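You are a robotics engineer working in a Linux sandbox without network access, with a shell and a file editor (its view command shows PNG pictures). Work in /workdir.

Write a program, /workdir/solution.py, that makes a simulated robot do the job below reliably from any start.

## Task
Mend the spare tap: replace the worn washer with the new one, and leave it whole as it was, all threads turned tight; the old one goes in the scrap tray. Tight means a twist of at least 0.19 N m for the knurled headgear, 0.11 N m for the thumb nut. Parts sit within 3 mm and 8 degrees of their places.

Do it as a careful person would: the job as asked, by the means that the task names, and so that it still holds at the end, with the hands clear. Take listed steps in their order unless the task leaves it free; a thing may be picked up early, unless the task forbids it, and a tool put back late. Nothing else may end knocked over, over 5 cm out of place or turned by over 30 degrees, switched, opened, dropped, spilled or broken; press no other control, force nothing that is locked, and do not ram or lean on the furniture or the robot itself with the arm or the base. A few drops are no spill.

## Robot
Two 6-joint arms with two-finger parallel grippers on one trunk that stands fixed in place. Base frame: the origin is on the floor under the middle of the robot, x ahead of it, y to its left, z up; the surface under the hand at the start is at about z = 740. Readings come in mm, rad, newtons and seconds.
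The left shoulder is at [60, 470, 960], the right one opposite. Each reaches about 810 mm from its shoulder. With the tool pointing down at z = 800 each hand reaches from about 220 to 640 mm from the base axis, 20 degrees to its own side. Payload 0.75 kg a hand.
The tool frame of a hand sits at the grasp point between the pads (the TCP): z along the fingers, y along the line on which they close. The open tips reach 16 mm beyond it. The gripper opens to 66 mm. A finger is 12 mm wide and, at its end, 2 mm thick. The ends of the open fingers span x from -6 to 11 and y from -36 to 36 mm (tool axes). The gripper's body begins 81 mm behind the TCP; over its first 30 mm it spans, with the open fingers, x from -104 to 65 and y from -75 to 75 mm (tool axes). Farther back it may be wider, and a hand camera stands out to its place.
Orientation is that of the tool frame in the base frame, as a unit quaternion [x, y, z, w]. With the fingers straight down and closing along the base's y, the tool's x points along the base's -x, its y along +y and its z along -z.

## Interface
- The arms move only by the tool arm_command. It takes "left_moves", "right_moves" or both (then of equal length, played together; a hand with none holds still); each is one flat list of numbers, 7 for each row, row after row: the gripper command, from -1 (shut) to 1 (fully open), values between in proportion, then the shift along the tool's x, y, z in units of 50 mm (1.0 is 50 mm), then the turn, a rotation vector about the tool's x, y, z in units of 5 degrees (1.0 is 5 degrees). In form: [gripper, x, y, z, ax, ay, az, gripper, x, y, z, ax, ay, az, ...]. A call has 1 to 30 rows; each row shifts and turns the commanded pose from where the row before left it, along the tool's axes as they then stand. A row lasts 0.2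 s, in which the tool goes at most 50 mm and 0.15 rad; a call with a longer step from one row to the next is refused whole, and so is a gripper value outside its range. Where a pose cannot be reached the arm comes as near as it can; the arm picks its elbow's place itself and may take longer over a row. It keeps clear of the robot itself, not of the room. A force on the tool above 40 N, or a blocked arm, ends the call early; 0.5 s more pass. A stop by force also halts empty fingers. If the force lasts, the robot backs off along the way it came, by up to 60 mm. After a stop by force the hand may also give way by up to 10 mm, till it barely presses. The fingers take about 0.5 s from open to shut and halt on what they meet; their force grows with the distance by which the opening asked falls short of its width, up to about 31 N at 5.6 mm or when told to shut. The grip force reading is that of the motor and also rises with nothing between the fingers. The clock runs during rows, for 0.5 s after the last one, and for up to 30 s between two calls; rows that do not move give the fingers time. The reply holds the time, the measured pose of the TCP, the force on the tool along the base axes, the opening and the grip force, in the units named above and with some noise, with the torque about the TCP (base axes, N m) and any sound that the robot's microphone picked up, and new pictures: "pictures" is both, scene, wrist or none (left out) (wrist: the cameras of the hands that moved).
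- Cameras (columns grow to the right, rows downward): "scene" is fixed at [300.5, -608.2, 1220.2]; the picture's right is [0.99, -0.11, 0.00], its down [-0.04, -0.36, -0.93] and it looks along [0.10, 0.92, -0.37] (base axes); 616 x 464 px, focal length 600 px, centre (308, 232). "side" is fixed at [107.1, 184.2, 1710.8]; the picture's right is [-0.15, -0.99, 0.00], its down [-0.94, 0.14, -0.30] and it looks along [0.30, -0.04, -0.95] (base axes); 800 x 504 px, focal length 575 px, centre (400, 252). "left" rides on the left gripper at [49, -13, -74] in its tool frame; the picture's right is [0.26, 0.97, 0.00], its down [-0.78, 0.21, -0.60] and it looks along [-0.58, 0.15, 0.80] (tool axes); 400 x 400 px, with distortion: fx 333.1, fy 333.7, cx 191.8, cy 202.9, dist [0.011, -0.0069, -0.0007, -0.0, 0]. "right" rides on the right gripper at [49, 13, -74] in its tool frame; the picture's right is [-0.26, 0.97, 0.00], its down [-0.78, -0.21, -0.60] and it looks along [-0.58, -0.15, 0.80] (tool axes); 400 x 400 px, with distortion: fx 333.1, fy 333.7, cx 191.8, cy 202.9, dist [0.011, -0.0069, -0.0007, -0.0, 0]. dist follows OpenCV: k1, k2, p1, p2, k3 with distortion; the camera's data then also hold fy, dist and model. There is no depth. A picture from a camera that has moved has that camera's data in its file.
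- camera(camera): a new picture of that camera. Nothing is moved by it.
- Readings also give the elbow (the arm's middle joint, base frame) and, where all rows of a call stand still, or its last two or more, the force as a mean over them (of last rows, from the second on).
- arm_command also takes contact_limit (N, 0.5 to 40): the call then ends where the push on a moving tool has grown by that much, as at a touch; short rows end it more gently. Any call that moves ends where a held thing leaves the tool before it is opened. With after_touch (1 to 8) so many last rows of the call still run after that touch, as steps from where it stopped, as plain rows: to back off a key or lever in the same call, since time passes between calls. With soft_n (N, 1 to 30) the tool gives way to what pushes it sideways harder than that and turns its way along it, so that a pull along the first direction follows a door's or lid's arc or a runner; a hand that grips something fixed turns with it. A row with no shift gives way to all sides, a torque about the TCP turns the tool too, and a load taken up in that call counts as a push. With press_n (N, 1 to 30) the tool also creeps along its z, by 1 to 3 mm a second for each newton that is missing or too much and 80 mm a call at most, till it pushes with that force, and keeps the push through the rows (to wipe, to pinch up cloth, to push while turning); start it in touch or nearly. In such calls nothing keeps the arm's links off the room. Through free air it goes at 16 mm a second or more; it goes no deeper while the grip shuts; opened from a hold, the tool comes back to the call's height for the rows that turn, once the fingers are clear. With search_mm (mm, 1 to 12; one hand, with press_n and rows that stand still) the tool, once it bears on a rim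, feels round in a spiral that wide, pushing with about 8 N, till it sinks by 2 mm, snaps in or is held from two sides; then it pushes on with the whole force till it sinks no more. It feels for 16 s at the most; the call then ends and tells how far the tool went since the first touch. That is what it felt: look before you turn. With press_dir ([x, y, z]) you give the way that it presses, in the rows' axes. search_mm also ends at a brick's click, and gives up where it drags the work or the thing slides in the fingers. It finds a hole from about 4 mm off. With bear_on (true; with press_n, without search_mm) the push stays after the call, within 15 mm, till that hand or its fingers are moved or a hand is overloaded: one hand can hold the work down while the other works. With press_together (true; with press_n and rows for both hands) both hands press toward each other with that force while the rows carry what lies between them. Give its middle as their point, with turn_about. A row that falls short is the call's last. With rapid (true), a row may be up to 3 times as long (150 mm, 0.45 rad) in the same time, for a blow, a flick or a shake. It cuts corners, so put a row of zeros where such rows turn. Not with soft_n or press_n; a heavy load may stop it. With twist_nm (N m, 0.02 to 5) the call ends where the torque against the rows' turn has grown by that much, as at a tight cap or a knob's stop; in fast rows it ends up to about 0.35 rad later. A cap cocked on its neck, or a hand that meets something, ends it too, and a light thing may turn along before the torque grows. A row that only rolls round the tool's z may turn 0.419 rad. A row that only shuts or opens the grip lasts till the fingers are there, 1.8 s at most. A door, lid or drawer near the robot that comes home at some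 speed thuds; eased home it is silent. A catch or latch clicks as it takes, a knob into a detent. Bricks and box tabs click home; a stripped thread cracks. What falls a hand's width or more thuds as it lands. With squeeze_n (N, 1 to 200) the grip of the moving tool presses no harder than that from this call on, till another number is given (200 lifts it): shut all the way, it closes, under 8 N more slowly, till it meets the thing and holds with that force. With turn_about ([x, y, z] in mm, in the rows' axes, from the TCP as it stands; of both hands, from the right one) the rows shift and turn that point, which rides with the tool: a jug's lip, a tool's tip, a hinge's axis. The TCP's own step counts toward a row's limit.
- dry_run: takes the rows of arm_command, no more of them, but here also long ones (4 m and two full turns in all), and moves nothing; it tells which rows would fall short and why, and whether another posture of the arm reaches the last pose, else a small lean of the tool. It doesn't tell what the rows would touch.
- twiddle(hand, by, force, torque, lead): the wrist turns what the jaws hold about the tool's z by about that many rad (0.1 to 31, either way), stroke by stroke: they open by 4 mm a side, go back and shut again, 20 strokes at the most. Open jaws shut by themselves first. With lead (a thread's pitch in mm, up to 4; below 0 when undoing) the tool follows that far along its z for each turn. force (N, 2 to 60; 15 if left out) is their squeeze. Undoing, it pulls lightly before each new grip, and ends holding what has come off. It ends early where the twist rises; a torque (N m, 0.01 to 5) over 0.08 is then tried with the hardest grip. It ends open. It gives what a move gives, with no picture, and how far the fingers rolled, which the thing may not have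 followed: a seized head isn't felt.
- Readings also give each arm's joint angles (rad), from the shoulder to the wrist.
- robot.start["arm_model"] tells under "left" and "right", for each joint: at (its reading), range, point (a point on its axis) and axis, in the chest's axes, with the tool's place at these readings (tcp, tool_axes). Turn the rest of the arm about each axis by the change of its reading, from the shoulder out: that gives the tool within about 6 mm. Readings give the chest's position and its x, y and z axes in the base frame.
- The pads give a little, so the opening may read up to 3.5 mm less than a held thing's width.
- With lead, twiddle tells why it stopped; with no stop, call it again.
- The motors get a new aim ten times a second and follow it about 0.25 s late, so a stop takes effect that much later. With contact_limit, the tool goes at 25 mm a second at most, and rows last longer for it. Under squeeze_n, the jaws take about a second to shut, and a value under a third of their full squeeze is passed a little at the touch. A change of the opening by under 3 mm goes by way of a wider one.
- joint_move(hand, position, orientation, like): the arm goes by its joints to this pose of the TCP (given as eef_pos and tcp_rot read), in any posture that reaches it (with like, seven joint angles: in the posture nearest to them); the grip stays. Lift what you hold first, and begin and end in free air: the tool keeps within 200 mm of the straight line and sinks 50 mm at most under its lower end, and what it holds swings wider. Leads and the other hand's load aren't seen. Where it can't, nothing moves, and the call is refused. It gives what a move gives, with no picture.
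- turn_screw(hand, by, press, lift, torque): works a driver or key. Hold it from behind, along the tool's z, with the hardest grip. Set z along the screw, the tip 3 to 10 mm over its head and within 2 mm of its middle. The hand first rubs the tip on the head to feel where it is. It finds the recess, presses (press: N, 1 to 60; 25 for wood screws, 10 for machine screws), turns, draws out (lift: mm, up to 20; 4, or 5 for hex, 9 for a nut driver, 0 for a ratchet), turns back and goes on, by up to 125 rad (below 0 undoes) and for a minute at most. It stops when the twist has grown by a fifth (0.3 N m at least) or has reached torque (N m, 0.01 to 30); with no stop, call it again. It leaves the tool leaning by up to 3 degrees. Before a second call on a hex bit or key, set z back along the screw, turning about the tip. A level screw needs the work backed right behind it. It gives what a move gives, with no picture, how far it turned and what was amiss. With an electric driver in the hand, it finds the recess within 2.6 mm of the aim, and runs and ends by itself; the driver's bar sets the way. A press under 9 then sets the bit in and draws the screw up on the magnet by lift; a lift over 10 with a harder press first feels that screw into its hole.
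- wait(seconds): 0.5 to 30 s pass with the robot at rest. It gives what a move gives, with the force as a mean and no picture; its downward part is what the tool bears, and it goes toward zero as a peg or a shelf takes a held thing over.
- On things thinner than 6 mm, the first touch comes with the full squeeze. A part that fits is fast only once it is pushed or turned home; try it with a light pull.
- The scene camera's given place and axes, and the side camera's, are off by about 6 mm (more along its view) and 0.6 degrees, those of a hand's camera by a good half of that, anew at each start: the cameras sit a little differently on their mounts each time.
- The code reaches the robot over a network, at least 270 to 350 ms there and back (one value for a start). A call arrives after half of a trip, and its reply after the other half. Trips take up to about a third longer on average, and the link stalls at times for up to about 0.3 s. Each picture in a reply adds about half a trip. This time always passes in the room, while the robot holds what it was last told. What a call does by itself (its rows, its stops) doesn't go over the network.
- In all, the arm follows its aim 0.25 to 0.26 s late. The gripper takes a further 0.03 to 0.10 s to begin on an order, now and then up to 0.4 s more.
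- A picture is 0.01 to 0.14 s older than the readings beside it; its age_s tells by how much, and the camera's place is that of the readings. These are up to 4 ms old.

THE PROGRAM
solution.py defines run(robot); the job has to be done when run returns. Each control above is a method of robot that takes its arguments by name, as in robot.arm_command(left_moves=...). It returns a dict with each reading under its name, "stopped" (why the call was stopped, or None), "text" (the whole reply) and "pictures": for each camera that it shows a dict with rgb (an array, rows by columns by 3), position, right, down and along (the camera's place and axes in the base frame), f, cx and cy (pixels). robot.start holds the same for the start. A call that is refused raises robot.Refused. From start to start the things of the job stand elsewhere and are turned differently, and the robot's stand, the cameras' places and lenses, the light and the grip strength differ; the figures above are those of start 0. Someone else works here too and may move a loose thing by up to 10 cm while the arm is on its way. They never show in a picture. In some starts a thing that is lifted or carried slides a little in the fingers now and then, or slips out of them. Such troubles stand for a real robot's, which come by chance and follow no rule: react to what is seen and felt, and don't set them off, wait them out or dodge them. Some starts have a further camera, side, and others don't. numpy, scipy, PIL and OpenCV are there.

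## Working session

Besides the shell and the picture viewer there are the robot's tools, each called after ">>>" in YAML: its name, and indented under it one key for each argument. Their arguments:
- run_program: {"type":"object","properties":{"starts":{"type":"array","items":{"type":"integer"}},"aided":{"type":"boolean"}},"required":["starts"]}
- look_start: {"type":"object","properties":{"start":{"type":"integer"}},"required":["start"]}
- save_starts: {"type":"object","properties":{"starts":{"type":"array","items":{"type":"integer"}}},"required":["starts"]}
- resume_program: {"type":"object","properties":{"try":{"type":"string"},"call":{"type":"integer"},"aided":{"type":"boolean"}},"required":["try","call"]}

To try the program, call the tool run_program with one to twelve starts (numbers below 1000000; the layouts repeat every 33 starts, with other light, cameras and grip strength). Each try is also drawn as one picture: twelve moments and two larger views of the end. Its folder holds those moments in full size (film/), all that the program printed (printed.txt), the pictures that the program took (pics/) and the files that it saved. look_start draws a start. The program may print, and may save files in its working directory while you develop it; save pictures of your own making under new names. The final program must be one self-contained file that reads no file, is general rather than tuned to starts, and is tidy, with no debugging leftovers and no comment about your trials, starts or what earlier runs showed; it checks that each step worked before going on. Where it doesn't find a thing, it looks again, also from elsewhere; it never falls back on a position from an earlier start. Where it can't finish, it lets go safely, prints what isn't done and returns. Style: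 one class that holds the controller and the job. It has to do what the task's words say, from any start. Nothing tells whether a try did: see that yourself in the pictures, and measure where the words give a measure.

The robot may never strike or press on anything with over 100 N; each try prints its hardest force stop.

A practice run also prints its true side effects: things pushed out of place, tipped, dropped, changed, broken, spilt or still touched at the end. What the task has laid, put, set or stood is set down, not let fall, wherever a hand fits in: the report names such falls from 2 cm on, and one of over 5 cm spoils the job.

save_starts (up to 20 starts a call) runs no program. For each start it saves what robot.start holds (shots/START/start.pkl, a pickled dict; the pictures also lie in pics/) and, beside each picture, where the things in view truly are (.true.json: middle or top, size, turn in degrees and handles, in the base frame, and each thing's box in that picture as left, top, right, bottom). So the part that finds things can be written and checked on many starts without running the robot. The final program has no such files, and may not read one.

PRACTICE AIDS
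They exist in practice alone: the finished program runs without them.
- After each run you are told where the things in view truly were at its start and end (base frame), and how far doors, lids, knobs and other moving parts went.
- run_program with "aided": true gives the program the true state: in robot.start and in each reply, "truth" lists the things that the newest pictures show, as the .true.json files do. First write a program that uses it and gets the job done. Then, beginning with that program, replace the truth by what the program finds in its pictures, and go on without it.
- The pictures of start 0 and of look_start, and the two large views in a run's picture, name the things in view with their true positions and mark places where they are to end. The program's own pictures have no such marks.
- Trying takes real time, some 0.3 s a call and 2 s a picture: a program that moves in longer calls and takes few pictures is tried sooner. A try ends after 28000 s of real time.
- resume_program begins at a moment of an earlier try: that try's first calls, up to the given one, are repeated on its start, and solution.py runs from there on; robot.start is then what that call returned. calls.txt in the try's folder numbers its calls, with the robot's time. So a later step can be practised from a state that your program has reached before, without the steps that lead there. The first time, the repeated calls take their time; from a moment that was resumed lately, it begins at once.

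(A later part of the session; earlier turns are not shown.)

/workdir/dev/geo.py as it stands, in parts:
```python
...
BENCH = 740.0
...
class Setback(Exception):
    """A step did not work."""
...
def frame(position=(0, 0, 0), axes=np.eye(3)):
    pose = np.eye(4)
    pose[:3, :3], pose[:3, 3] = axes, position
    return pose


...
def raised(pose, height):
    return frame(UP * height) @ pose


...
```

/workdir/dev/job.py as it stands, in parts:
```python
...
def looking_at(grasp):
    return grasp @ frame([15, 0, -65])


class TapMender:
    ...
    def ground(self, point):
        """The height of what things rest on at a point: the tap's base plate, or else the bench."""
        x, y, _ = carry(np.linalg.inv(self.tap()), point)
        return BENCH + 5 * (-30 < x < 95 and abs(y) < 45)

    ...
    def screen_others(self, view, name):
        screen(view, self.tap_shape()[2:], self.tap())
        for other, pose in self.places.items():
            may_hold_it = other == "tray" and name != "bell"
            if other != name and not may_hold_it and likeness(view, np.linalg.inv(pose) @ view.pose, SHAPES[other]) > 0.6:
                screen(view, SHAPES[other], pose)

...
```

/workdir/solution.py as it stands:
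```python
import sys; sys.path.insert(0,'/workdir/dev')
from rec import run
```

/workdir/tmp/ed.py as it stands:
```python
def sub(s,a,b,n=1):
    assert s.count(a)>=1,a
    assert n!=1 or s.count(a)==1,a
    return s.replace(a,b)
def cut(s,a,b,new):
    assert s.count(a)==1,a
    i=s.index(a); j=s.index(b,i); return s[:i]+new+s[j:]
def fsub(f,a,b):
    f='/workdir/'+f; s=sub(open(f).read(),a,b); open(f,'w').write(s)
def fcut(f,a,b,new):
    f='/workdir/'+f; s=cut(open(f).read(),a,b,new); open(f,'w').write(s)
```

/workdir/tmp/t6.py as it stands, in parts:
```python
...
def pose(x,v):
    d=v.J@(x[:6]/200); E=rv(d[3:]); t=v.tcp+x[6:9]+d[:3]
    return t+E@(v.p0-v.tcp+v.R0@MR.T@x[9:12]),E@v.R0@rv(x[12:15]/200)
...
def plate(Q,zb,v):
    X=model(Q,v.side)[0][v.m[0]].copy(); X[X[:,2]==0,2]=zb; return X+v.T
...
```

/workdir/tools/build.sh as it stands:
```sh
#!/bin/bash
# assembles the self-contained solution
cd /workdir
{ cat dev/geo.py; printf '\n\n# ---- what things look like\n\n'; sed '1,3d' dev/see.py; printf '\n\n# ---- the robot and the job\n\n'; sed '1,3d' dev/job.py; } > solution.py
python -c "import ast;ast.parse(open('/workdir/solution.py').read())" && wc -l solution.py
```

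>>> resume_program:
  try: "056_start9"
  call: 138
  aided: true

```text
start 9: the program ran to its end; ended at 727 s after 159 calls; force stops 0; side effects: none; picture: runs/074_start9/film.png
truly, at the start (base frame, mm): new washer middle [268.0, 58.0, 759.0], turned 90.0 degrees; bell cover middle [386.0, 150.0, 838.0], turned -90.0 degrees; cross handle middle [386.0, 150.0, 870.0], turned -90.0 degrees; thumb nut middle [386.0, 150.0, 885.0], turned -90.0 degrees; scrap top [441.0, 315.0, 744.0], turned -88.0 degrees; red tin middle [341.0, -185.0, 763.0], turned 0.0 degrees; scrap tray middle [441.0, 315.0, 753.0], turned -88.0 degrees; yellow tin middle [521.0, -185.0, 763.0], turned 0.0 degrees; rice rack middle [381.0, -325.0, 755.0], turned -90.0 degrees
truly, at the end (base frame, mm): new washer middle [268.0, 58.0, 759.0], turned 90.0 degrees; bell cover middle [387.0, 149.0, 838.0], turned 7.0 degrees; cross handle middle [351.0, 225.0, 746.0], turned -130.0 degrees; knurled headgear middle [386.0, 150.0, 848.0], turned -90.0 degrees; thumb nut middle [236.0, 168.0, 748.0], turned 4.0 degrees; scrap top [441.0, 312.0, 744.0], turned -88.0 degrees; scrap tray middle [441.0, 312.0, 753.0], turned -88.0 degrees; tap leaflet middle [681.0, 148.0, 873.0], turned -89.0 degrees; long spoon middle [284.0, -401.0, 757.0], turned -90.0 degrees; spoon rest middle [284.0, -398.0, 748.0], turned -90.0 degrees; divider middle [391.0, -491.0, 755.0], turned -30.0 degrees; red tin middle [341.0, -185.0, 763.0], turned 0.0 degrees; rice rack middle [381.0, -325.0, 755.0], turned -90.0 degrees; yellow tin middle [521.0, -185.0, 763.0], turned 0.0 degrees; tiffin frame middle [496.0, -400.0, 820.0], turned -90.0 degrees
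Setback: the bell needs a better grip.
Setback: the bell is not between the fingers.
Setback: the bell needs a better grip.
OK
calls 297 looks 72
```

```bash
cd /workdir; grep -E "study_bell|look |X |> fetch|< best_grasp|stayed|stand_on_bench|< close_on|!!" runs/074_start9/log.txt | cut -c1-190 | head -120
```

```text
[138 339s]    > fetch bell
[141 346s]          · look 32 bell [-24.4 117.1] z-7.0 y-149.0 t131
[143 352s]          · look 33 bell [-24.4 117.1] z-7.0 y-149.0 t131
[145 359s]          · look 34 bell [-24.4 117.1] z-7.0 y-149.0 t131
[147 366s]          · look 35 bell [-24.4 117.1] z-7.0 y-149.0 t131
[149 372s]          · look 36 bell [-24.4 117.1] z-7.0 y-149.0 t131
[149 372s]        > study_bell
[152 386s]          · look 37 bell [-24.4 117.1] z-7.0 y-149.0 t131
[154 392s]          · look 38 bell [-24.4 117.1] z-7.0 y-149.0 t131
[156 398s]          · look 39 bell [-24.4 117.1] z-7.0 y-149.0 t131
[158 404s]          · look 40 bell [-24.4 117.1] z-7.0 y-149.0 t131
[158 404s]        < study_bell  [-22.42 118.    24.32] tilt 132 az -60
[159 404s]          !! dry_run {'every row is in reach': ''}
[159 404s]        < best_grasp <[-17.53 120.77  35.29] y-35 l[-31.18  -5.02]> 
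[163 418s]        · look 41 bell [-24.4 117.1] z-7.0 y-149.0 t131
[163 418s]        > stayed bell view41
[163 418s]        < stayed True 
[168 428s]      · look 42 bell [-24.4 117.1] z-7.0 y-149.0 t131
[173 437s]      < close_on  in_hand [16.97  0.73  7.01] tilt [-52.07  -0.22] part <[-30.4  129.08  37.65] y-56 l[ 23.68 -35.56]> w 47.0 
[174 437s]      · look 43 bell [-24.4 116.1] z-7.0 y-149.0 t131
[176 439s]        · look 44 bell [-13.4 120.1] z7.0 y-149.0 t131
[176 439s]  X put_on the bell needs a better grip
[177 439s]  · look 45 bell [-13.4 120.1] z7.0 y-149.0 t131
[178 439s]        · look 46 bell [-13.4 120.1] z7.0 y-149.0 t131
[179 444s]      > stand_on_bench
[182 458s]            · look 47 bell [-89.5  94.5] z131.0 y-106.0 t115
[189 479s]    > fetch bell
[191 480s]          !! dry_run {'every row is in reach': ''}
[191 480s]        < best_grasp <[-46.54 174.09  20.  ] y-43 l[0. 0.]> 
[195 493s]        · look 48 bell [-31.1 175.2] z-10.0 y-89.0 t90
[195 493s]        > stayed bell view48
[195 493s]        < stayed False 
[195 493s]        > study_bell
[198 503s]          · look 49 bell [-31.1 175.2] z-10.0 y-89.0 t90
[200 510s]          · look 50 bell [-31.1 175.2] z-10.0 y-89.0 t90
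[202 516s]          · look 51 bell [-31.1 175.2] z-10.0 y-89.0 t90
[205 524s]          · look 52 bell [-31.1 175.2] z-10.0 y-89.0 t90
[205 524s]        < study_bell  [-28.19 175.99  24.  ] tilt 90 az -0
[206 524s]          !! dry_run {'every row is in reach': ''}
[206 524s]        < best_grasp <[-29.06 175.99  33.32] y180 l[-33.03   0.  ]> 
[210 542s]        · look 53 bell [-31.1 175.2] z-10.0 y-89.0 t90
[210 542s]        > stayed bell view53
[210 542s]        < stayed True 
[214 550s]      · look 54 bell [-31.1 175.2] z-10.0 y-89.0 t90
[214 550s]    X fetch the bell is not between the fingers
[214 550s]  X put_on the bell is not between the fingers
[215 550s]  · look 55 bell [-31.1 175.2] z-10.0 y-89.0 t90
[216 555s]    > fetch bell
[217 556s]        > study_bell
[219 560s]          · look 56 bell [-31.1 175.2] z-10.0 y-89.0 t90
[221 567s]          · look 57 bell [-31.1 175.2] z-10.0 y-89.0 t90
[223 573s]          · look 58 bell [-31.1 175.2] z-10.0 y-89.0 t90
[226 582s]          · look 59 bell [-31.1 175.2] z-10.0 y-89.0 t90
[226 582s]        < study_bell  [-28.41 176.36  24.  ] tilt 90 az -0
[227 582s]          !! dry_run {'every row is in reach': ''}
[227 582s]        < best_grasp <[-27.17 176.36  32.07] y-0 l[-25.48   0.  ]> 
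[230 594s]        · look 60 bell [-31.1 175.2] z-10.0 y-89.0 t90
[230 594s]        > stayed bell view60
[230 594s]        < stayed True 
[235 604s]      · look 61 bell [-31.1 175.2] z-10.0 y-89.0 t90
[237 608s]      < close_on  in_hand [15.53  0.9  17.76] tilt [-51.33  -0.37] part <[-48.82 176.21  24.  ] y-0 l[57.3  -0.16]> w 46.7 
[238 608s]      · look 62 bell [-30.1 175.2] z-10.0 y-89.0 t90
[240 611s]        · look 63 bell [-19.1 176.1] z10.0 y-89.0 t90
[240 611s]  X put_on the bell needs a better grip
[241 611s]  · look 64 bell [-19.1 176.1] z10.0 y-89.0 t90
[242 611s]        · look 65 bell [-19.1 176.1] z10.0 y-89.0 t90
[243 616s]      > stand_on_bench
[245 623s]            · look 66 bell [-84.5 -95.6] z139.0 y-36.0 t63
[253 643s]    > fetch bell
[255 644s]          !! dry_run {'every row is in reach': ''}
[255 644s]        < best_grasp <[ -21.48 -115.29   20.  ] y-70 l[0. 0.]> 
[260 658s]        · look 67 bell [ -11.6 -107.9] z0.0 y-19.0 t0
[260 658s]        > stayed bell view67
[260 658s]        < stayed True 
[264 666s]      · look 68 bell [ -11.6 -107.9] z0.0 y-19.0 t0
[266 670s]      < close_on  in_hand [ 1.96 -0.17 21.07] tilt [0.02 0.02] part <[ -13.2  -107.74   -0.  ] y35 l[ 0. -0.]> w 47.0 
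[267 670s]      · look 69 bell [ -11.6 -108.9] z0.0 y-19.0 t0
[269 673s]        · look 70 bell [ -11.6 -107.9] z22.0 y-19.0 t0
[273 682s]        · look 71 bell [-1.  0.] z130.0 y7.0 t0
[297 726s]      · look 72 bell [ 1. -1.] z78.0 y7.0 t0
```

```bash
cd /workdir; grep -E "refit" runs/074_start9/log.txt | cut -c1-190; python - <<'EOF'
import cv2,numpy as np
ims=[cv2.resize(cv2.imread(f'/workdir/runs/074_start9/o{k:03d}.jpg'),(500,500)) for k in (41,42,53,54,60,61)]
cv2.imwrite('/workdir/tmp/a.png',np.vstack([np.hstack(ims[:3]),np.hstack(ims[3:])]))
EOF
```

```text
[163 418s]            · refit 41 {pose=<[-31.04 128.46  37.65] y-58 l[ 22.5  -36.32]> score=0.79}
[168 428s]      · refit 42 {pose=<[-30.4  129.08  37.65] y-56 l[ 23.68 -35.56]> score=0.80}
[174 437s]      · refit 43 {pose=<[-30.45 129.    37.65] y-60 l[ 21.25 -37.07]> score=0.76}
[195 493s]            · refit 48 {pose=<[-52.57 175.34  -0.  ] y-1 l[-0.  0.]> score=0.34}
[210 542s]            · refit 53 {pose=<[-47.69 175.39  24.  ] y2 l[57.27  1.84]> score=0.65}
[214 550s]      · refit 54 {pose=<[-48.17 175.81  24.  ] y-0 l[57.29 -0.36]> score=0.48}
[230 594s]            · refit 60 {pose=<[-49.14 176.73  24.  ] y0 l[57.29  0.43]> score=0.80}
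[235 604s]      · refit 61 {pose=<[-48.82 176.21  24.  ] y-0 l[57.3  -0.16]> score=0.83}
[238 608s]      · refit 62 {pose=<[-48.48 176.32  24.  ] y-0 l[57.29 -0.4 ]> score=0.70}
[260 658s]            · refit 67 {pose=<[ -22.16 -113.41   -0.  ] y35 l[0. 0.]> score=0.00}
[264 666s]      · refit 68 {pose=<[ -13.2  -107.74   -0.  ] y35 l[ 0. -0.]> score=0.93}
[267 670s]      · refit 69 {pose=<[ -12.31 -108.65   -0.  ] y35 l[ 0. -0.]> score=0.91}
```

View /workdir/tmp/a.png

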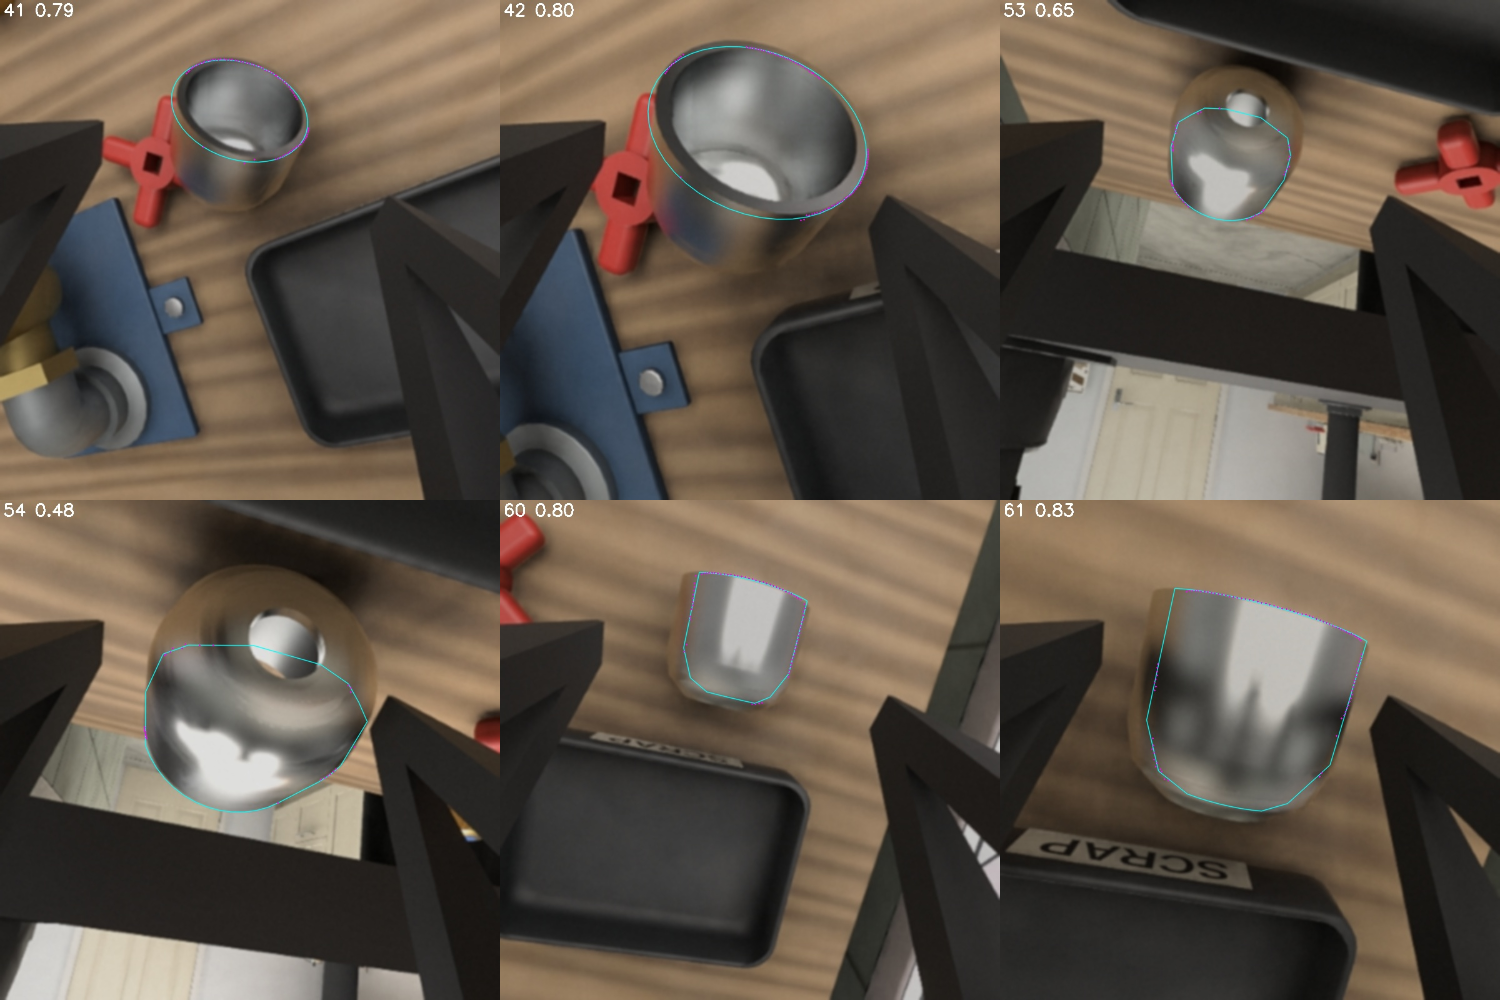

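```bash
cd /workdir/tmp; cat > e91.py <<'EOF'
from ed import *
fsub('dev/job.py','''        if seen.score < 0.5:
            raise Setback(f"the {name} is not between the fingers")''','''        if seen.score < (0.35 if fallen else 0.5):
            raise Setback(f"the {name} is not between the fingers")''')
fsub('dev/job.py','''            self.places["bell"] = raised(frame(np.median([seen.pose[:3, 3] for seen in best], axis=0), best[0].pose[:3, :3]),
                                         self.ground(middle) - BENCH)
''','''            pose = frame(np.median([seen.pose[:3, 3] for seen in best], axis=0), best[0].pose[:3, :3])
            self.places["bell"] = raised(pose, self.ground(middle) - BENCH)
''')
fsub('dev/job.py','''        """The best sighting, in one picture, of a loose thing on the bench or on the tap's base plate."""''','''        """The best sighting, in one picture, of a loose thing on the bench or on the tap's base plate.
        What is known of how a fallen bell lies outweighs a single picture."""''')
fsub('dev/job.py','''    def screen_others(self, view, name):
''','''    def screen_others(self, view, name):
        """Masks the tap, and the other loose things that a picture shows where they were."""
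''')
fsub('dev/job.py','''def looking_at(grasp):
''','''def looking_at(grasp):
    """The tool pose from which a part is looked at before it is gripped."""
''')
EOF
python e91.py; cd /workdir; tools/build.sh; awk 'length>132{print FILENAME": "FNR": "length}' solution.py; python -m pyflakes solution.py 2>&1 | head; grep -nE "open\(|import |pickle|truth|print\(" solution.py; grep -c "^class " solution.py; python -c "import solution"; cp solution.py tmp/solution_075.py; for f in geo see job; do cp dev/$f.py tmp/${f}_075.py; done
```

```text
1638 solution.py
python3.13: No module named pyflakes
5:from contextlib import suppress
6:from functools import partial
7:from itertools import product
8:from types import SimpleNamespace
10:import cv2
11:import numpy as np
12:from scipy import ndimage
13:from scipy.optimize import least_squares
14:from scipy.spatial import ConvexHull
15:from scipy.spatial.transform import Rotation
1096:    def footprint(self, points):
1102:        bench = self.footprint(self.cells[ndimage.binary_opening(self.bare, iterations=3)])
1113:        known = np.max([self.footprint(points) * (points[:, 2].max() - BENCH) for points in pieces], axis=0)
1606:                print(f"Setback: {trouble}.")
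1621:            print(f"The hand stays where it is because {trouble}.")
1631:            print("The tap is mended.")
1633:            print(f"Stopped because {trouble}. Not done: {', '.join(step[0] for step in steps)}.")
2
```

>>> run_program:
  starts: [137,138,139,140,141,142,143,144,145,146,147,148]
  aided: false

```text
start 137: the program ran to its end; ended at 1136 s after 521 calls; force stops 0; side effects: none; picture: runs/075_start137/film.png
truly, at the start (base frame, mm): new washer middle [506.0, 80.0, 759.0], turned 0.0 degrees; bell cover middle [336.0, 100.0, 838.0], turned -90.0 degrees; cross handle middle [336.0, 100.0, 870.0], turned -90.0 degrees; thumb nut middle [336.0, 100.0, 885.0], turned -90.0 degrees; scrap top [391.0, 265.0, 744.0], turned -88.0 degrees; red tin middle [291.0, -235.0, 763.0], turned 0.0 degrees; scrap tray middle [391.0, 265.0, 753.0], turned -88.0 degrees; yellow tin middle [471.0, -235.0, 763.0], turned 0.0 degrees; tap leaflet middle [658.0, 104.0, 873.0], turned -84.0 degrees
truly, at the end (base frame, mm): new washer middle [335.0, 100.0, 817.0], turned 20.0 degrees; bell cover middle [336.0, 101.0, 838.0], turned -119.0 degrees; cross handle middle [336.0, 100.0, 870.0], turned -85.0 degrees; thumb nut middle [336.0, 100.0, 885.0], turned 63.0 degrees; worn washer middle [393.0, 264.0, 763.0], turned -69.0 degrees; scrap top [391.0, 265.0, 744.0], turned -88.0 degrees; scrap tray middle [391.0, 265.0, 753.0], turned -88.0 degrees; long spoon middle [234.0, -451.0, 757.0], turned -90.0 degrees; spoon rest middle [234.0, -448.0, 748.0], turned -90.0 degrees; rice rack middle [331.0, -375.0, 755.0], turned -90.0 degrees; divider middle [341.0, -541.0, 755.0], turned -30.0 degrees; red tin middle [291.0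, -235.0, 763.0], turned 0.0 degrees; tiffin frame middle [446.0, -450.0, 820.0], turned -90.0 degrees; tap leaflet middle [658.0, 104.0, 873.0], turned -84.0 degrees; yellow tin middle [471.0, -235.0, 763.0], turned 0.0 degrees
The tap is mended.

start 138: the program ran to its end; ended at 1459 s after 628 calls; force stops 0; side effects: none; picture: runs/075_start138/film.png
truly, at the start (base frame, mm): new washer middle [324.0, 78.0, 759.0], turned 50.0 degrees; bell cover middle [436.0, 100.0, 838.0], turned -90.0 degrees; cross handle middle [436.0, 100.0, 870.0], turned -90.0 degrees; thumb nut middle [436.0, 100.0, 885.0], turned -90.0 degrees; scrap top [491.0, 265.0, 744.0], turned -88.0 degrees; red tin middle [391.0, -235.0, 763.0], turned 0.0 degrees; scrap tray middle [491.0, 265.0, 753.0], turned -88.0 degrees
truly, at the end (base frame, mm): new washer middle [315.0, 10.0, 750.0], turned 94.0 degrees; bell cover middle [294.0, 139.0, 760.0], turned -135.0 degrees; cross handle middle [360.0, 226.0, 762.0], turned -143.0 degrees; knurled headgear middle [390.0, 338.0, 778.0], turned -172.0 degrees; thumb nut middle [359.0, 229.0, 748.0], turned -58.0 degrees; worn washer middle [492.0, 264.0, 763.0], turned -80.0 degrees; scrap top [490.0, 267.0, 744.0], turned -88.0 degrees; scrap tray middle [490.0, 267.0, 753.0], turned -88.0 degrees; long spoon middle [334.0, -451.0, 757.0], turned -90.0 degrees; spoon rest middle [334.0, -448.0, 748.0], turned -90.0 degrees; rice rack middle [431.0, -375.0, 755.0], turned -90.0 degrees; divider middle [441.0, -541.0, 755.0], turned -30.0 degrees; red tin middle [391.0, -235.0, 763.0], turned 0.0 degrees; tiffin frame middle [546.0, -450.0, 820.0], turned -90.0 degrees
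Setback: the new washer slipped in the fingers.
Setback: the new washer needs a better grip.
Setback: the new washer is not where it was seen.
Setback: the new washer needs a better grip.
Setback: the arm was stopped on its way.
Setback: the new washer needs a better grip.
Setback: the new washer needs a better grip.
Setback: the new washer needs a better grip.
Setback: the new washer needs a better grip.
Setback: the new washer needs a better grip.
Setback: the new washer needs a better grip.
Setback: the new washer needs a better grip.
Setback: the new washer needs a better grip.
Setback: the new washer slipped in the fingers.
Stopped because a step keeps failing. Not done: fitting the new washer, fitting the headgear, fitting the bell, fitting the handle, fitting the nut.

start 139: the program ran to its end; ended at 1178 s after 534 calls; force stops 0; side effects: none; picture: runs/075_start139/film.png
truly, at the start (base frame, mm): new washer middle [242.0, -41.0, 759.0], turned -148.0 degrees; bell cover middle [336.0, 100.0, 838.0], turned -90.0 degrees; cross handle middle [336.0, 100.0, 870.0], turned -90.0 degrees; thumb nut middle [336.0, 100.0, 885.0], turned -90.0 degrees; scrap top [391.0, 265.0, 744.0], turned -88.0 degrees; scrap tray middle [391.0, 265.0, 753.0], turned -88.0 degrees; red tin middle [291.0, -235.0, 763.0], turned 0.0 degrees; yellow tin middle [471.0, -235.0, 763.0], turned 0.0 degrees; tap leaflet middle [622.0, 75.0, 873.0], turned -82.0 degrees
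truly, at the end (base frame, mm): new washer middle [336.0, 99.0, 817.0], turned -177.0 degrees; bell cover middle [337.0, 99.0, 838.0], turned -89.0 degrees; cross handle middle [336.0, 100.0, 870.0], turned -82.0 degrees; thumb nut middle [336.0, 100.0, 885.0], turned -3.0 degrees; worn washer middle [392.0, 265.0, 763.0], turned -65.0 degrees; scrap top [392.0, 265.0, 744.0], turned -88.0 degrees; scrap tray middle [392.0, 265.0, 753.0], turned -88.0 degrees; long spoon middle [234.0, -451.0, 757.0], turned -90.0 degrees; spoon rest middle [234.0, -448.0, 748.0], turned -90.0 degrees; rice rack middle [331.0, -375.0, 755.0], turned -90.0 degrees; divider middle [341.0, -541.0, 755.0], turned -30.0 degrees; red tin middle [291.0, -235.0, 763.0], turned 0.0 degrees; tiffin frame middle [446.0, -450.0, 820.0], turned -90.0 degrees; tap leaflet middle [622.0, 75.0, 873.0], turned -82.0 degrees; yellow tin middle [471.0, -235.0, 763.0], turned 0.0 degrees
Setback: the nut slipped in the fingers.
The tap is mended.

start 140: the program ran to its end; ended at 1135 s after 529 calls; force stops 0; side effects: none; picture: runs/075_start140/film.png
truly, at the start (base frame, mm): new washer middle [289.0, -33.0, 759.0], turned -42.0 degrees; bell cover middle [336.0, 100.0, 838.0], turned -90.0 degrees; cross handle middle [336.0, 100.0, 870.0], turned -90.0 degrees; thumb nut middle [336.0, 100.0, 885.0], turned -90.0 degrees; scrap top [391.0, 265.0, 744.0], turned -88.0 degrees; red tin middle [291.0, -235.0, 763.0], turned 0.0 degrees; tap leaflet middle [612.0, 85.0, 873.0], turned -95.0 degrees; yellow tin middle [471.0, -235.0, 763.0], turned 0.0 degrees; scrap tray middle [391.0, 265.0, 753.0], turned -88.0 degrees; rice rack middle [331.0, -375.0, 755.0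], turned -90.0 degrees
truly, at the end (base frame, mm): new washer middle [337.0, 99.0, 817.0], turned -30.0 degrees; bell cover middle [337.0, 99.0, 838.0], turned -89.0 degrees; cross handle middle [336.0, 100.0, 870.0], turned -11.0 degrees; thumb nut middle [336.0, 100.0, 885.0], turned 62.0 degrees; worn washer middle [392.0, 265.0, 763.0], turned -68.0 degrees; scrap top [391.0, 265.0, 744.0], turned -88.0 degrees; scrap tray middle [391.0, 265.0, 753.0], turned -88.0 degrees; long spoon middle [234.0, -451.0, 757.0], turned -90.0 degrees; spoon rest middle [234.0, -448.0, 748.0], turned -90.0 degrees; rice rack middle [331.0, -375.0, 755.0], turned -90.0 degrees; divider middle [341.0, -541.0, 755.0], turned -30.0 degrees; red tin middle [291.0, -235.0, 763.0], turned 0.0 degrees; tiffin frame middle [446.0, -450.0, 820.0], turned -90.0 degrees; tap leaflet middle [612.0, 85.0, 873.0], turned -95.0 degrees; yellow tin middle [471.0, -235.0, 763.0], turned 0.0 degrees
The tap is mended.

start 141: the program ran to its end; ended at 1078 s after 507 calls; force stops 0; side effects: none; picture: runs/075_start141/film.png
truly, at the start (base frame, mm): new washer middle [268.0, 58.0, 759.0], turned 90.0 degrees; bell cover middle [386.0, 150.0, 838.0], turned -90.0 degrees; cross handle middle [386.0, 150.0, 870.0], turned -90.0 degrees; thumb nut middle [386.0, 150.0, 885.0], turned -90.0 degrees; scrap top [441.0, 315.0, 744.0], turned -88.0 degrees; divider middle [391.0, -491.0, 755.0], turned -30.0 degrees; tiffin frame middle [496.0, -400.0, 820.0], turned -90.0 degrees; long spoon middle [284.0, -401.0, 757.0], turned -90.0 degrees; spoon rest middle [284.0, -398.0, 748.0], turned -90.0 degrees; rice rack middle [381.0, -325.0, 755.0], turned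 -90.0 degrees; sauce cup middle [561.0, -525.0, 754.0], turned -90.0 degrees; tiffin leaflet middle [735.0, -400.0, 873.0], turned -90.0 degrees; red tin middle [341.0, -185.0, 763.0], turned 0.0 degrees; yellow tin middle [521.0, -185.0, 763.0], turned 0.0 degrees; scrap tray middle [441.0, 315.0, 753.0], turned -88.0 degrees
truly, at the end (base frame, mm): new washer middle [386.0, 149.0, 817.0], turned 139.0 degrees; bell cover middle [386.0, 149.0, 838.0], turned -96.0 degrees; cross handle middle [386.0, 150.0, 870.0], turned -176.0 degrees; thumb nut middle [386.0, 150.0, 885.0], turned 71.0 degrees; worn washer middle [443.0, 315.0, 763.0], turned -68.0 degrees; scrap top [442.0, 314.0, 744.0], turned -88.0 degrees; scrap tray middle [442.0, 314.0, 753.0], turned -88.0 degrees; long spoon middle [284.0, -401.0, 757.0], turned -90.0 degrees; spoon rest middle [284.0, -398.0, 748.0], turned -90.0 degrees; divider middle [391.0, -491.0, 755.0], turned -30.0 degrees; rice rack middle [381.0, -325.0, 755.0], turned -90.0 degrees; tiffin frame middle [496.0, -400.0, 820.0], turned -90.0 degrees; red tin middle [341.0, -185.0, 763.0], turned 0.0 degrees; tap leaflet middle [681.0, 148.0, 873.0], turned -89.0 degrees
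The tap is mended.

start 142: the program ran to its end; ended at 1102 s after 520 calls; force stops 0; side effects: none; picture: runs/075_start142/film.png
truly, at the start (base frame, mm): new washer middle [348.0, -4.0, 759.0], turned -83.0 degrees; bell cover middle [386.0, 100.0, 838.0], turned -90.0 degrees; cross handle middle [386.0, 100.0, 870.0], turned -90.0 degrees; thumb nut middle [386.0, 100.0, 885.0], turned -90.0 degrees; scrap top [441.0, 265.0, 744.0], turned -88.0 degrees; scrap tray middle [441.0, 265.0, 753.0], turned -88.0 degrees; red tin middle [341.0, -235.0, 763.0], turned 0.0 degrees; yellow tin middle [521.0, -235.0, 763.0], turned 0.0 degrees; tap leaflet middle [629.0, 121.0, 873.0], turned -88.0 degrees; rice rack middle [381.0, -375.0, 755.0], turned -90.0 degrees
truly, at the end (base frame, mm): new washer middle [387.0, 100.0, 817.0], turned -74.0 degrees; bell cover middle [387.0, 99.0, 838.0], turned -89.0 degrees; cross handle middle [386.0, 100.0, 870.0], turned -74.0 degrees; thumb nut middle [386.0, 100.0, 885.0], turned 81.0 degrees; worn washer middle [441.0, 264.0, 763.0], turned -108.0 degrees; scrap top [442.0, 265.0, 744.0], turned -88.0 degrees; scrap tray middle [442.0, 265.0, 753.0], turned -88.0 degrees; long spoon middle [284.0, -451.0, 757.0], turned -90.0 degrees; spoon rest middle [284.0, -448.0, 748.0], turned -90.0 degrees; rice rack middle [381.0, -375.0, 755.0], turned -90.0 degrees; red tin middle [341.0, -235.0, 763.0], turned 0.0 degrees; divider middle [391.0, -541.0, 755.0], turned -30.0 degrees; tap leaflet middle [629.0, 121.0, 873.0], turned -88.0 degrees; tiffin frame middle [496.0, -450.0, 820.0], turned -90.0 degrees
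Setback: the headgear slipped in the fingers.
The tap is mended.

start 143: the program ran to its end; ended at 1100 s after 513 calls; force stops 0; side effects: none; picture: runs/075_start143/film.png
truly, at the start (base frame, mm): new washer middle [401.0, 10.0, 759.0], turned -33.0 degrees; bell cover middle [336.0, 100.0, 838.0], turned -90.0 degrees; cross handle middle [336.0, 100.0, 870.0], turned -90.0 degrees; thumb nut middle [336.0, 100.0, 885.0], turned -90.0 degrees; scrap top [391.0, 265.0, 744.0], turned -88.0 degrees; red tin middle [291.0, -235.0, 763.0], turned 0.0 degrees; yellow tin middle [471.0, -235.0, 763.0], turned 0.0 degrees; scrap tray middle [391.0, 265.0, 753.0], turned -88.0 degrees; tap leaflet middle [629.0, 86.0, 873.0], turned -97.0 degrees
truly, at the end (base frame, mm): new washer middle [337.0, 99.0, 817.0], turned -34.0 degrees; bell cover middle [336.0, 99.0, 838.0], turned -89.0 degrees; cross handle middle [336.0, 100.0, 870.0], turned -91.0 degrees; thumb nut middle [336.0, 100.0, 885.0], turned 61.0 degrees; worn washer middle [391.0, 265.0, 763.0], turned -67.0 degrees; scrap top [392.0, 265.0, 744.0], turned -88.0 degrees; scrap tray middle [392.0, 265.0, 753.0], turned -88.0 degrees; long spoon middle [234.0, -451.0, 757.0], turned -90.0 degrees; spoon rest middle [234.0, -448.0, 748.0], turned -90.0 degrees; rice rack middle [331.0, -375.0, 755.0], turned -90.0 degrees; divider middle [341.0, -541.0, 755.0], turned -30.0 degrees; red tin middle [291.0, -235.0, 763.0], turned 0.0 degrees; tiffin frame middle [446.0, -450.0, 820.0], turned -90.0 degrees; tap leaflet middle [629.0, 86.0, 873.0], turned -97.0 degrees; yellow tin middle [471.0, -235.0, 763.0], turned 0.0 degrees
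The tap is mended.

start 144: the program ran to its end; ended at 1180 s after 542 calls; force stops 0; side effects: none; picture: runs/075_start144/film.png
truly, at the start (base frame, mm): new washer middle [372.0, 136.0, 759.0], turned 165.0 degrees; bell cover middle [436.0, 100.0, 838.0], turned -90.0 degrees; cross handle middle [436.0, 100.0, 870.0], turned -90.0 degrees; thumb nut middle [436.0, 100.0, 885.0], turned -90.0 degrees; scrap top [491.0, 265.0, 744.0], turned -88.0 degrees; red tin middle [391.0, -235.0, 763.0], turned 0.0 degrees
truly, at the end (base frame, mm): new washer middle [436.0, 100.0, 817.0], turned -177.0 degrees; bell cover middle [437.0, 100.0, 838.0], turned -94.0 degrees; cross handle middle [436.0, 100.0, 870.0], turned -179.0 degrees; thumb nut middle [436.0, 100.0, 885.0], turned 68.0 degrees; worn washer middle [491.0, 266.0, 763.0], turned -63.0 degrees; scrap top [491.0, 265.0, 744.0], turned -88.0 degrees; scrap tray middle [491.0, 265.0, 753.0], turned -88.0 degrees; long spoon middle [334.0, -451.0, 757.0], turned -90.0 degrees; spoon rest middle [334.0, -448.0, 748.0], turned -90.0 degrees; rice rack middle [431.0, -375.0, 755.0], turned -90.0 degrees; red tin middle [391.0, -235.0, 763.0], turned 0.0 degrees; divider middle [441.0, -541.0, 755.0], turned -30.0 degrees
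The tap is mended.

start 145: the program ran to its end; ended at 1168 s after 550 calls; force stops 0; side effects: none; picture: runs/075_start145/film.png
truly, at the start (base frame, mm): new washer middle [325.0, 65.0, 759.0], turned -42.0 degrees; bell cover middle [436.0, 100.0, 838.0], turned -90.0 degrees; cross handle middle [436.0, 100.0, 870.0], turned -90.0 degrees; thumb nut middle [436.0, 100.0, 885.0], turned -90.0 degrees; scrap top [491.0, 265.0, 744.0], turned -88.0 degrees; red tin middle [391.0, -235.0, 763.0], turned 0.0 degrees; yellow tin middle [571.0, -235.0, 763.0], turned 0.0 degrees; rice rack middle [431.0, -375.0, 755.0], turned -90.0 degrees; scrap tray middle [491.0, 265.0, 753.0], turned -88.0 degrees
truly, at the end (base frame, mm): new washer middle [437.0, 99.0, 817.0], turned -30.0 degrees; bell cover middle [437.0, 99.0, 838.0], turned -90.0 degrees; cross handle middle [436.0, 100.0, 870.0], turned -4.0 degrees; thumb nut middle [436.0, 100.0, 885.0], turned 67.0 degrees; worn washer middle [491.0, 264.0, 763.0], turned -71.0 degrees; scrap top [492.0, 264.0, 744.0], turned -88.0 degrees; scrap tray middle [492.0, 264.0, 753.0], turned -88.0 degrees; long spoon middle [334.0, -451.0, 757.0], turned -90.0 degrees; spoon rest middle [334.0, -448.0, 748.0], turned -90.0 degrees; rice rack middle [431.0, -375.0, 755.0], turned -90.0 degrees; red tin middle [391.0, -235.0, 763.0], turned 0.0 degrees; divider middle [441.0, -541.0, 755.0], turned -30.0 degrees
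The tap is mended.

start 146: the program ran to its end; ended at 1114 s after 522 calls; force stops 0; side effects: none; picture: runs/075_start146/film.png
truly, at the start (base frame, mm): new washer middle [316.0, 21.0, 759.0], turned -55.0 degrees; bell cover middle [436.0, 100.0, 838.0], turned -90.0 degrees; cross handle middle [436.0, 100.0, 870.0], turned -90.0 degrees; thumb nut middle [436.0, 100.0, 885.0], turned -90.0 degrees; scrap top [491.0, 265.0, 744.0], turned -88.0 degrees; scrap tray middle [491.0, 265.0, 753.0], turned -88.0 degrees; red tin middle [391.0, -235.0, 763.0], turned 0.0 degrees; tap leaflet middle [716.0, 110.0, 873.0], turned -80.0 degrees
truly, at the end (base frame, mm): new washer middle [436.0, 99.0, 817.0], turned -38.0 degrees; bell cover middle [437.0, 100.0, 838.0], turned -90.0 degrees; cross handle middle [436.0, 100.0, 870.0], turned -102.0 degrees; thumb nut middle [436.0, 100.0, 885.0], turned 71.0 degrees; scrap top [492.0, 265.0, 744.0], turned -88.0 degrees; scrap tray middle [492.0, 265.0, 753.0], turned -88.0 degrees; long spoon middle [334.0, -451.0, 757.0], turned -90.0 degrees; spoon rest middle [334.0, -448.0, 748.0], turned -90.0 degrees; rice rack middle [431.0, -375.0, 755.0], turned -90.0 degrees; red tin middle [391.0, -235.0, 763.0], turned 0.0 degrees; divider middle [441.0, -541.0, 755.0], turned -30.0 degrees
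The tap is mended.

start 147: the program ran to its end; ended at 1119 s after 533 calls; force stops 0; side effects: none; picture: runs/075_start147/film.png
truly, at the start (base frame, mm): new washer middle [405.0, -63.0, 759.0], turned -104.0 degrees; bell cover middle [336.0, 100.0, 838.0], turned -90.0 degrees; cross handle middle [336.0, 100.0, 870.0], turned -90.0 degrees; thumb nut middle [336.0, 100.0, 885.0], turned -90.0 degrees; scrap top [391.0, 265.0, 744.0], turned -88.0 degrees; red tin middle [291.0, -235.0, 763.0], turned 0.0 degrees; yellow tin middle [471.0, -235.0, 763.0], turned 0.0 degrees; scrap tray middle [391.0, 265.0, 753.0], turned -88.0 degrees; tap leaflet middle [679.0, 62.0, 873.0], turned -91.0 degrees; rice rack middle [331.0, -375.0, 755.0], turned -90.0 degrees
truly, at the end (base frame, mm): new washer middle [336.0, 99.0, 817.0], turned -101.0 degrees; bell cover middle [336.0, 100.0, 838.0], turned -89.0 degrees; cross handle middle [336.0, 100.0, 870.0], turned -18.0 degrees; thumb nut middle [336.0, 100.0, 885.0], turned 61.0 degrees; worn washer middle [393.0, 264.0, 763.0], turned -68.0 degrees; scrap top [392.0, 265.0, 744.0], turned -88.0 degrees; scrap tray middle [392.0, 265.0, 753.0], turned -88.0 degrees; long spoon middle [234.0, -451.0, 757.0], turned -90.0 degrees; spoon rest middle [234.0, -448.0, 748.0], turned -90.0 degrees; rice rack middle [331.0, -375.0, 755.0], turned -90.0 degrees; divider middle [341.0, -541.0, 755.0], turned -30.0 degrees; red tin middle [291.0, -235.0, 763.0], turned 0.0 degrees; tiffin frame middle [446.0, -450.0, 820.0], turned -90.0 degrees; yellow tin middle [471.0, -235.0, 763.0], turned 0.0 degrees
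The tap is mended.

start 148: the program ran to its end; ended at 1211 s after 560 calls; force stops 0; side effects: none; picture: runs/075_start148/film.png
truly, at the start (base frame, mm): new washer middle [477.0, -7.0, 759.0], turned 34.0 degrees; bell cover middle [336.0, 100.0, 838.0], turned -90.0 degrees; cross handle middle [336.0, 100.0, 870.0], turned -90.0 degrees; knurled headgear middle [336.0, 100.0, 848.0], turned -90.0 degrees; thumb nut middle [336.0, 100.0, 885.0], turned -90.0 degrees; scrap top [391.0, 265.0, 744.0], turned -88.0 degrees; scrap tray middle [391.0, 265.0, 753.0], turned -88.0 degrees; tap leaflet middle [619.0, 124.0, 873.0], turned -90.0 degrees; red tin middle [291.0, -235.0, 763.0], turned 0.0 degrees; yellow tin middle [471.0, -235.0, 763.0], turned 0.0 degrees
truly, at the end (base frame, mm): new washer middle [337.0, 100.0, 817.0], turned -1.0 degrees; bell cover middle [337.0, 99.0, 838.0], turned -98.0 degrees; cross handle middle [336.0, 100.0, 870.0], turned -83.0 degrees; knurled headgear middle [336.0, 100.0, 848.0], turned 6.0 degrees; thumb nut middle [336.0, 100.0, 885.0], turned 142.0 degrees; worn washer middle [391.0, 265.0, 763.0], turned -68.0 degrees; scrap top [392.0, 264.0, 744.0], turned -88.0 degrees; scrap tray middle [392.0, 264.0, 753.0], turned -88.0 degrees; long spoon middle [234.0, -451.0, 757.0], turned -90.0 degrees; spoon rest middle [234.0, -448.0, 748.0], turned -90.0 degrees; rice rack middle [331.0, -375.0, 755.0], turned -90.0 degrees; divider middle [341.0, -541.0, 755.0], turned -30.0 degrees; red tin middle [291.0, -235.0, 763.0], turned 0.0 degrees; tiffin frame middle [446.0, -450.0, 820.0], turned -90.0 degrees; tap leaflet middle [619.0, 124.0, 873.0], turned -90.0 degrees; yellow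 tin middle [471.0, -235.0, 763.0], turned 0.0 degrees
Setback: the nut slipped in the fingers.
Setback: the bell slipped in the fingers.
The tap is mended.
```

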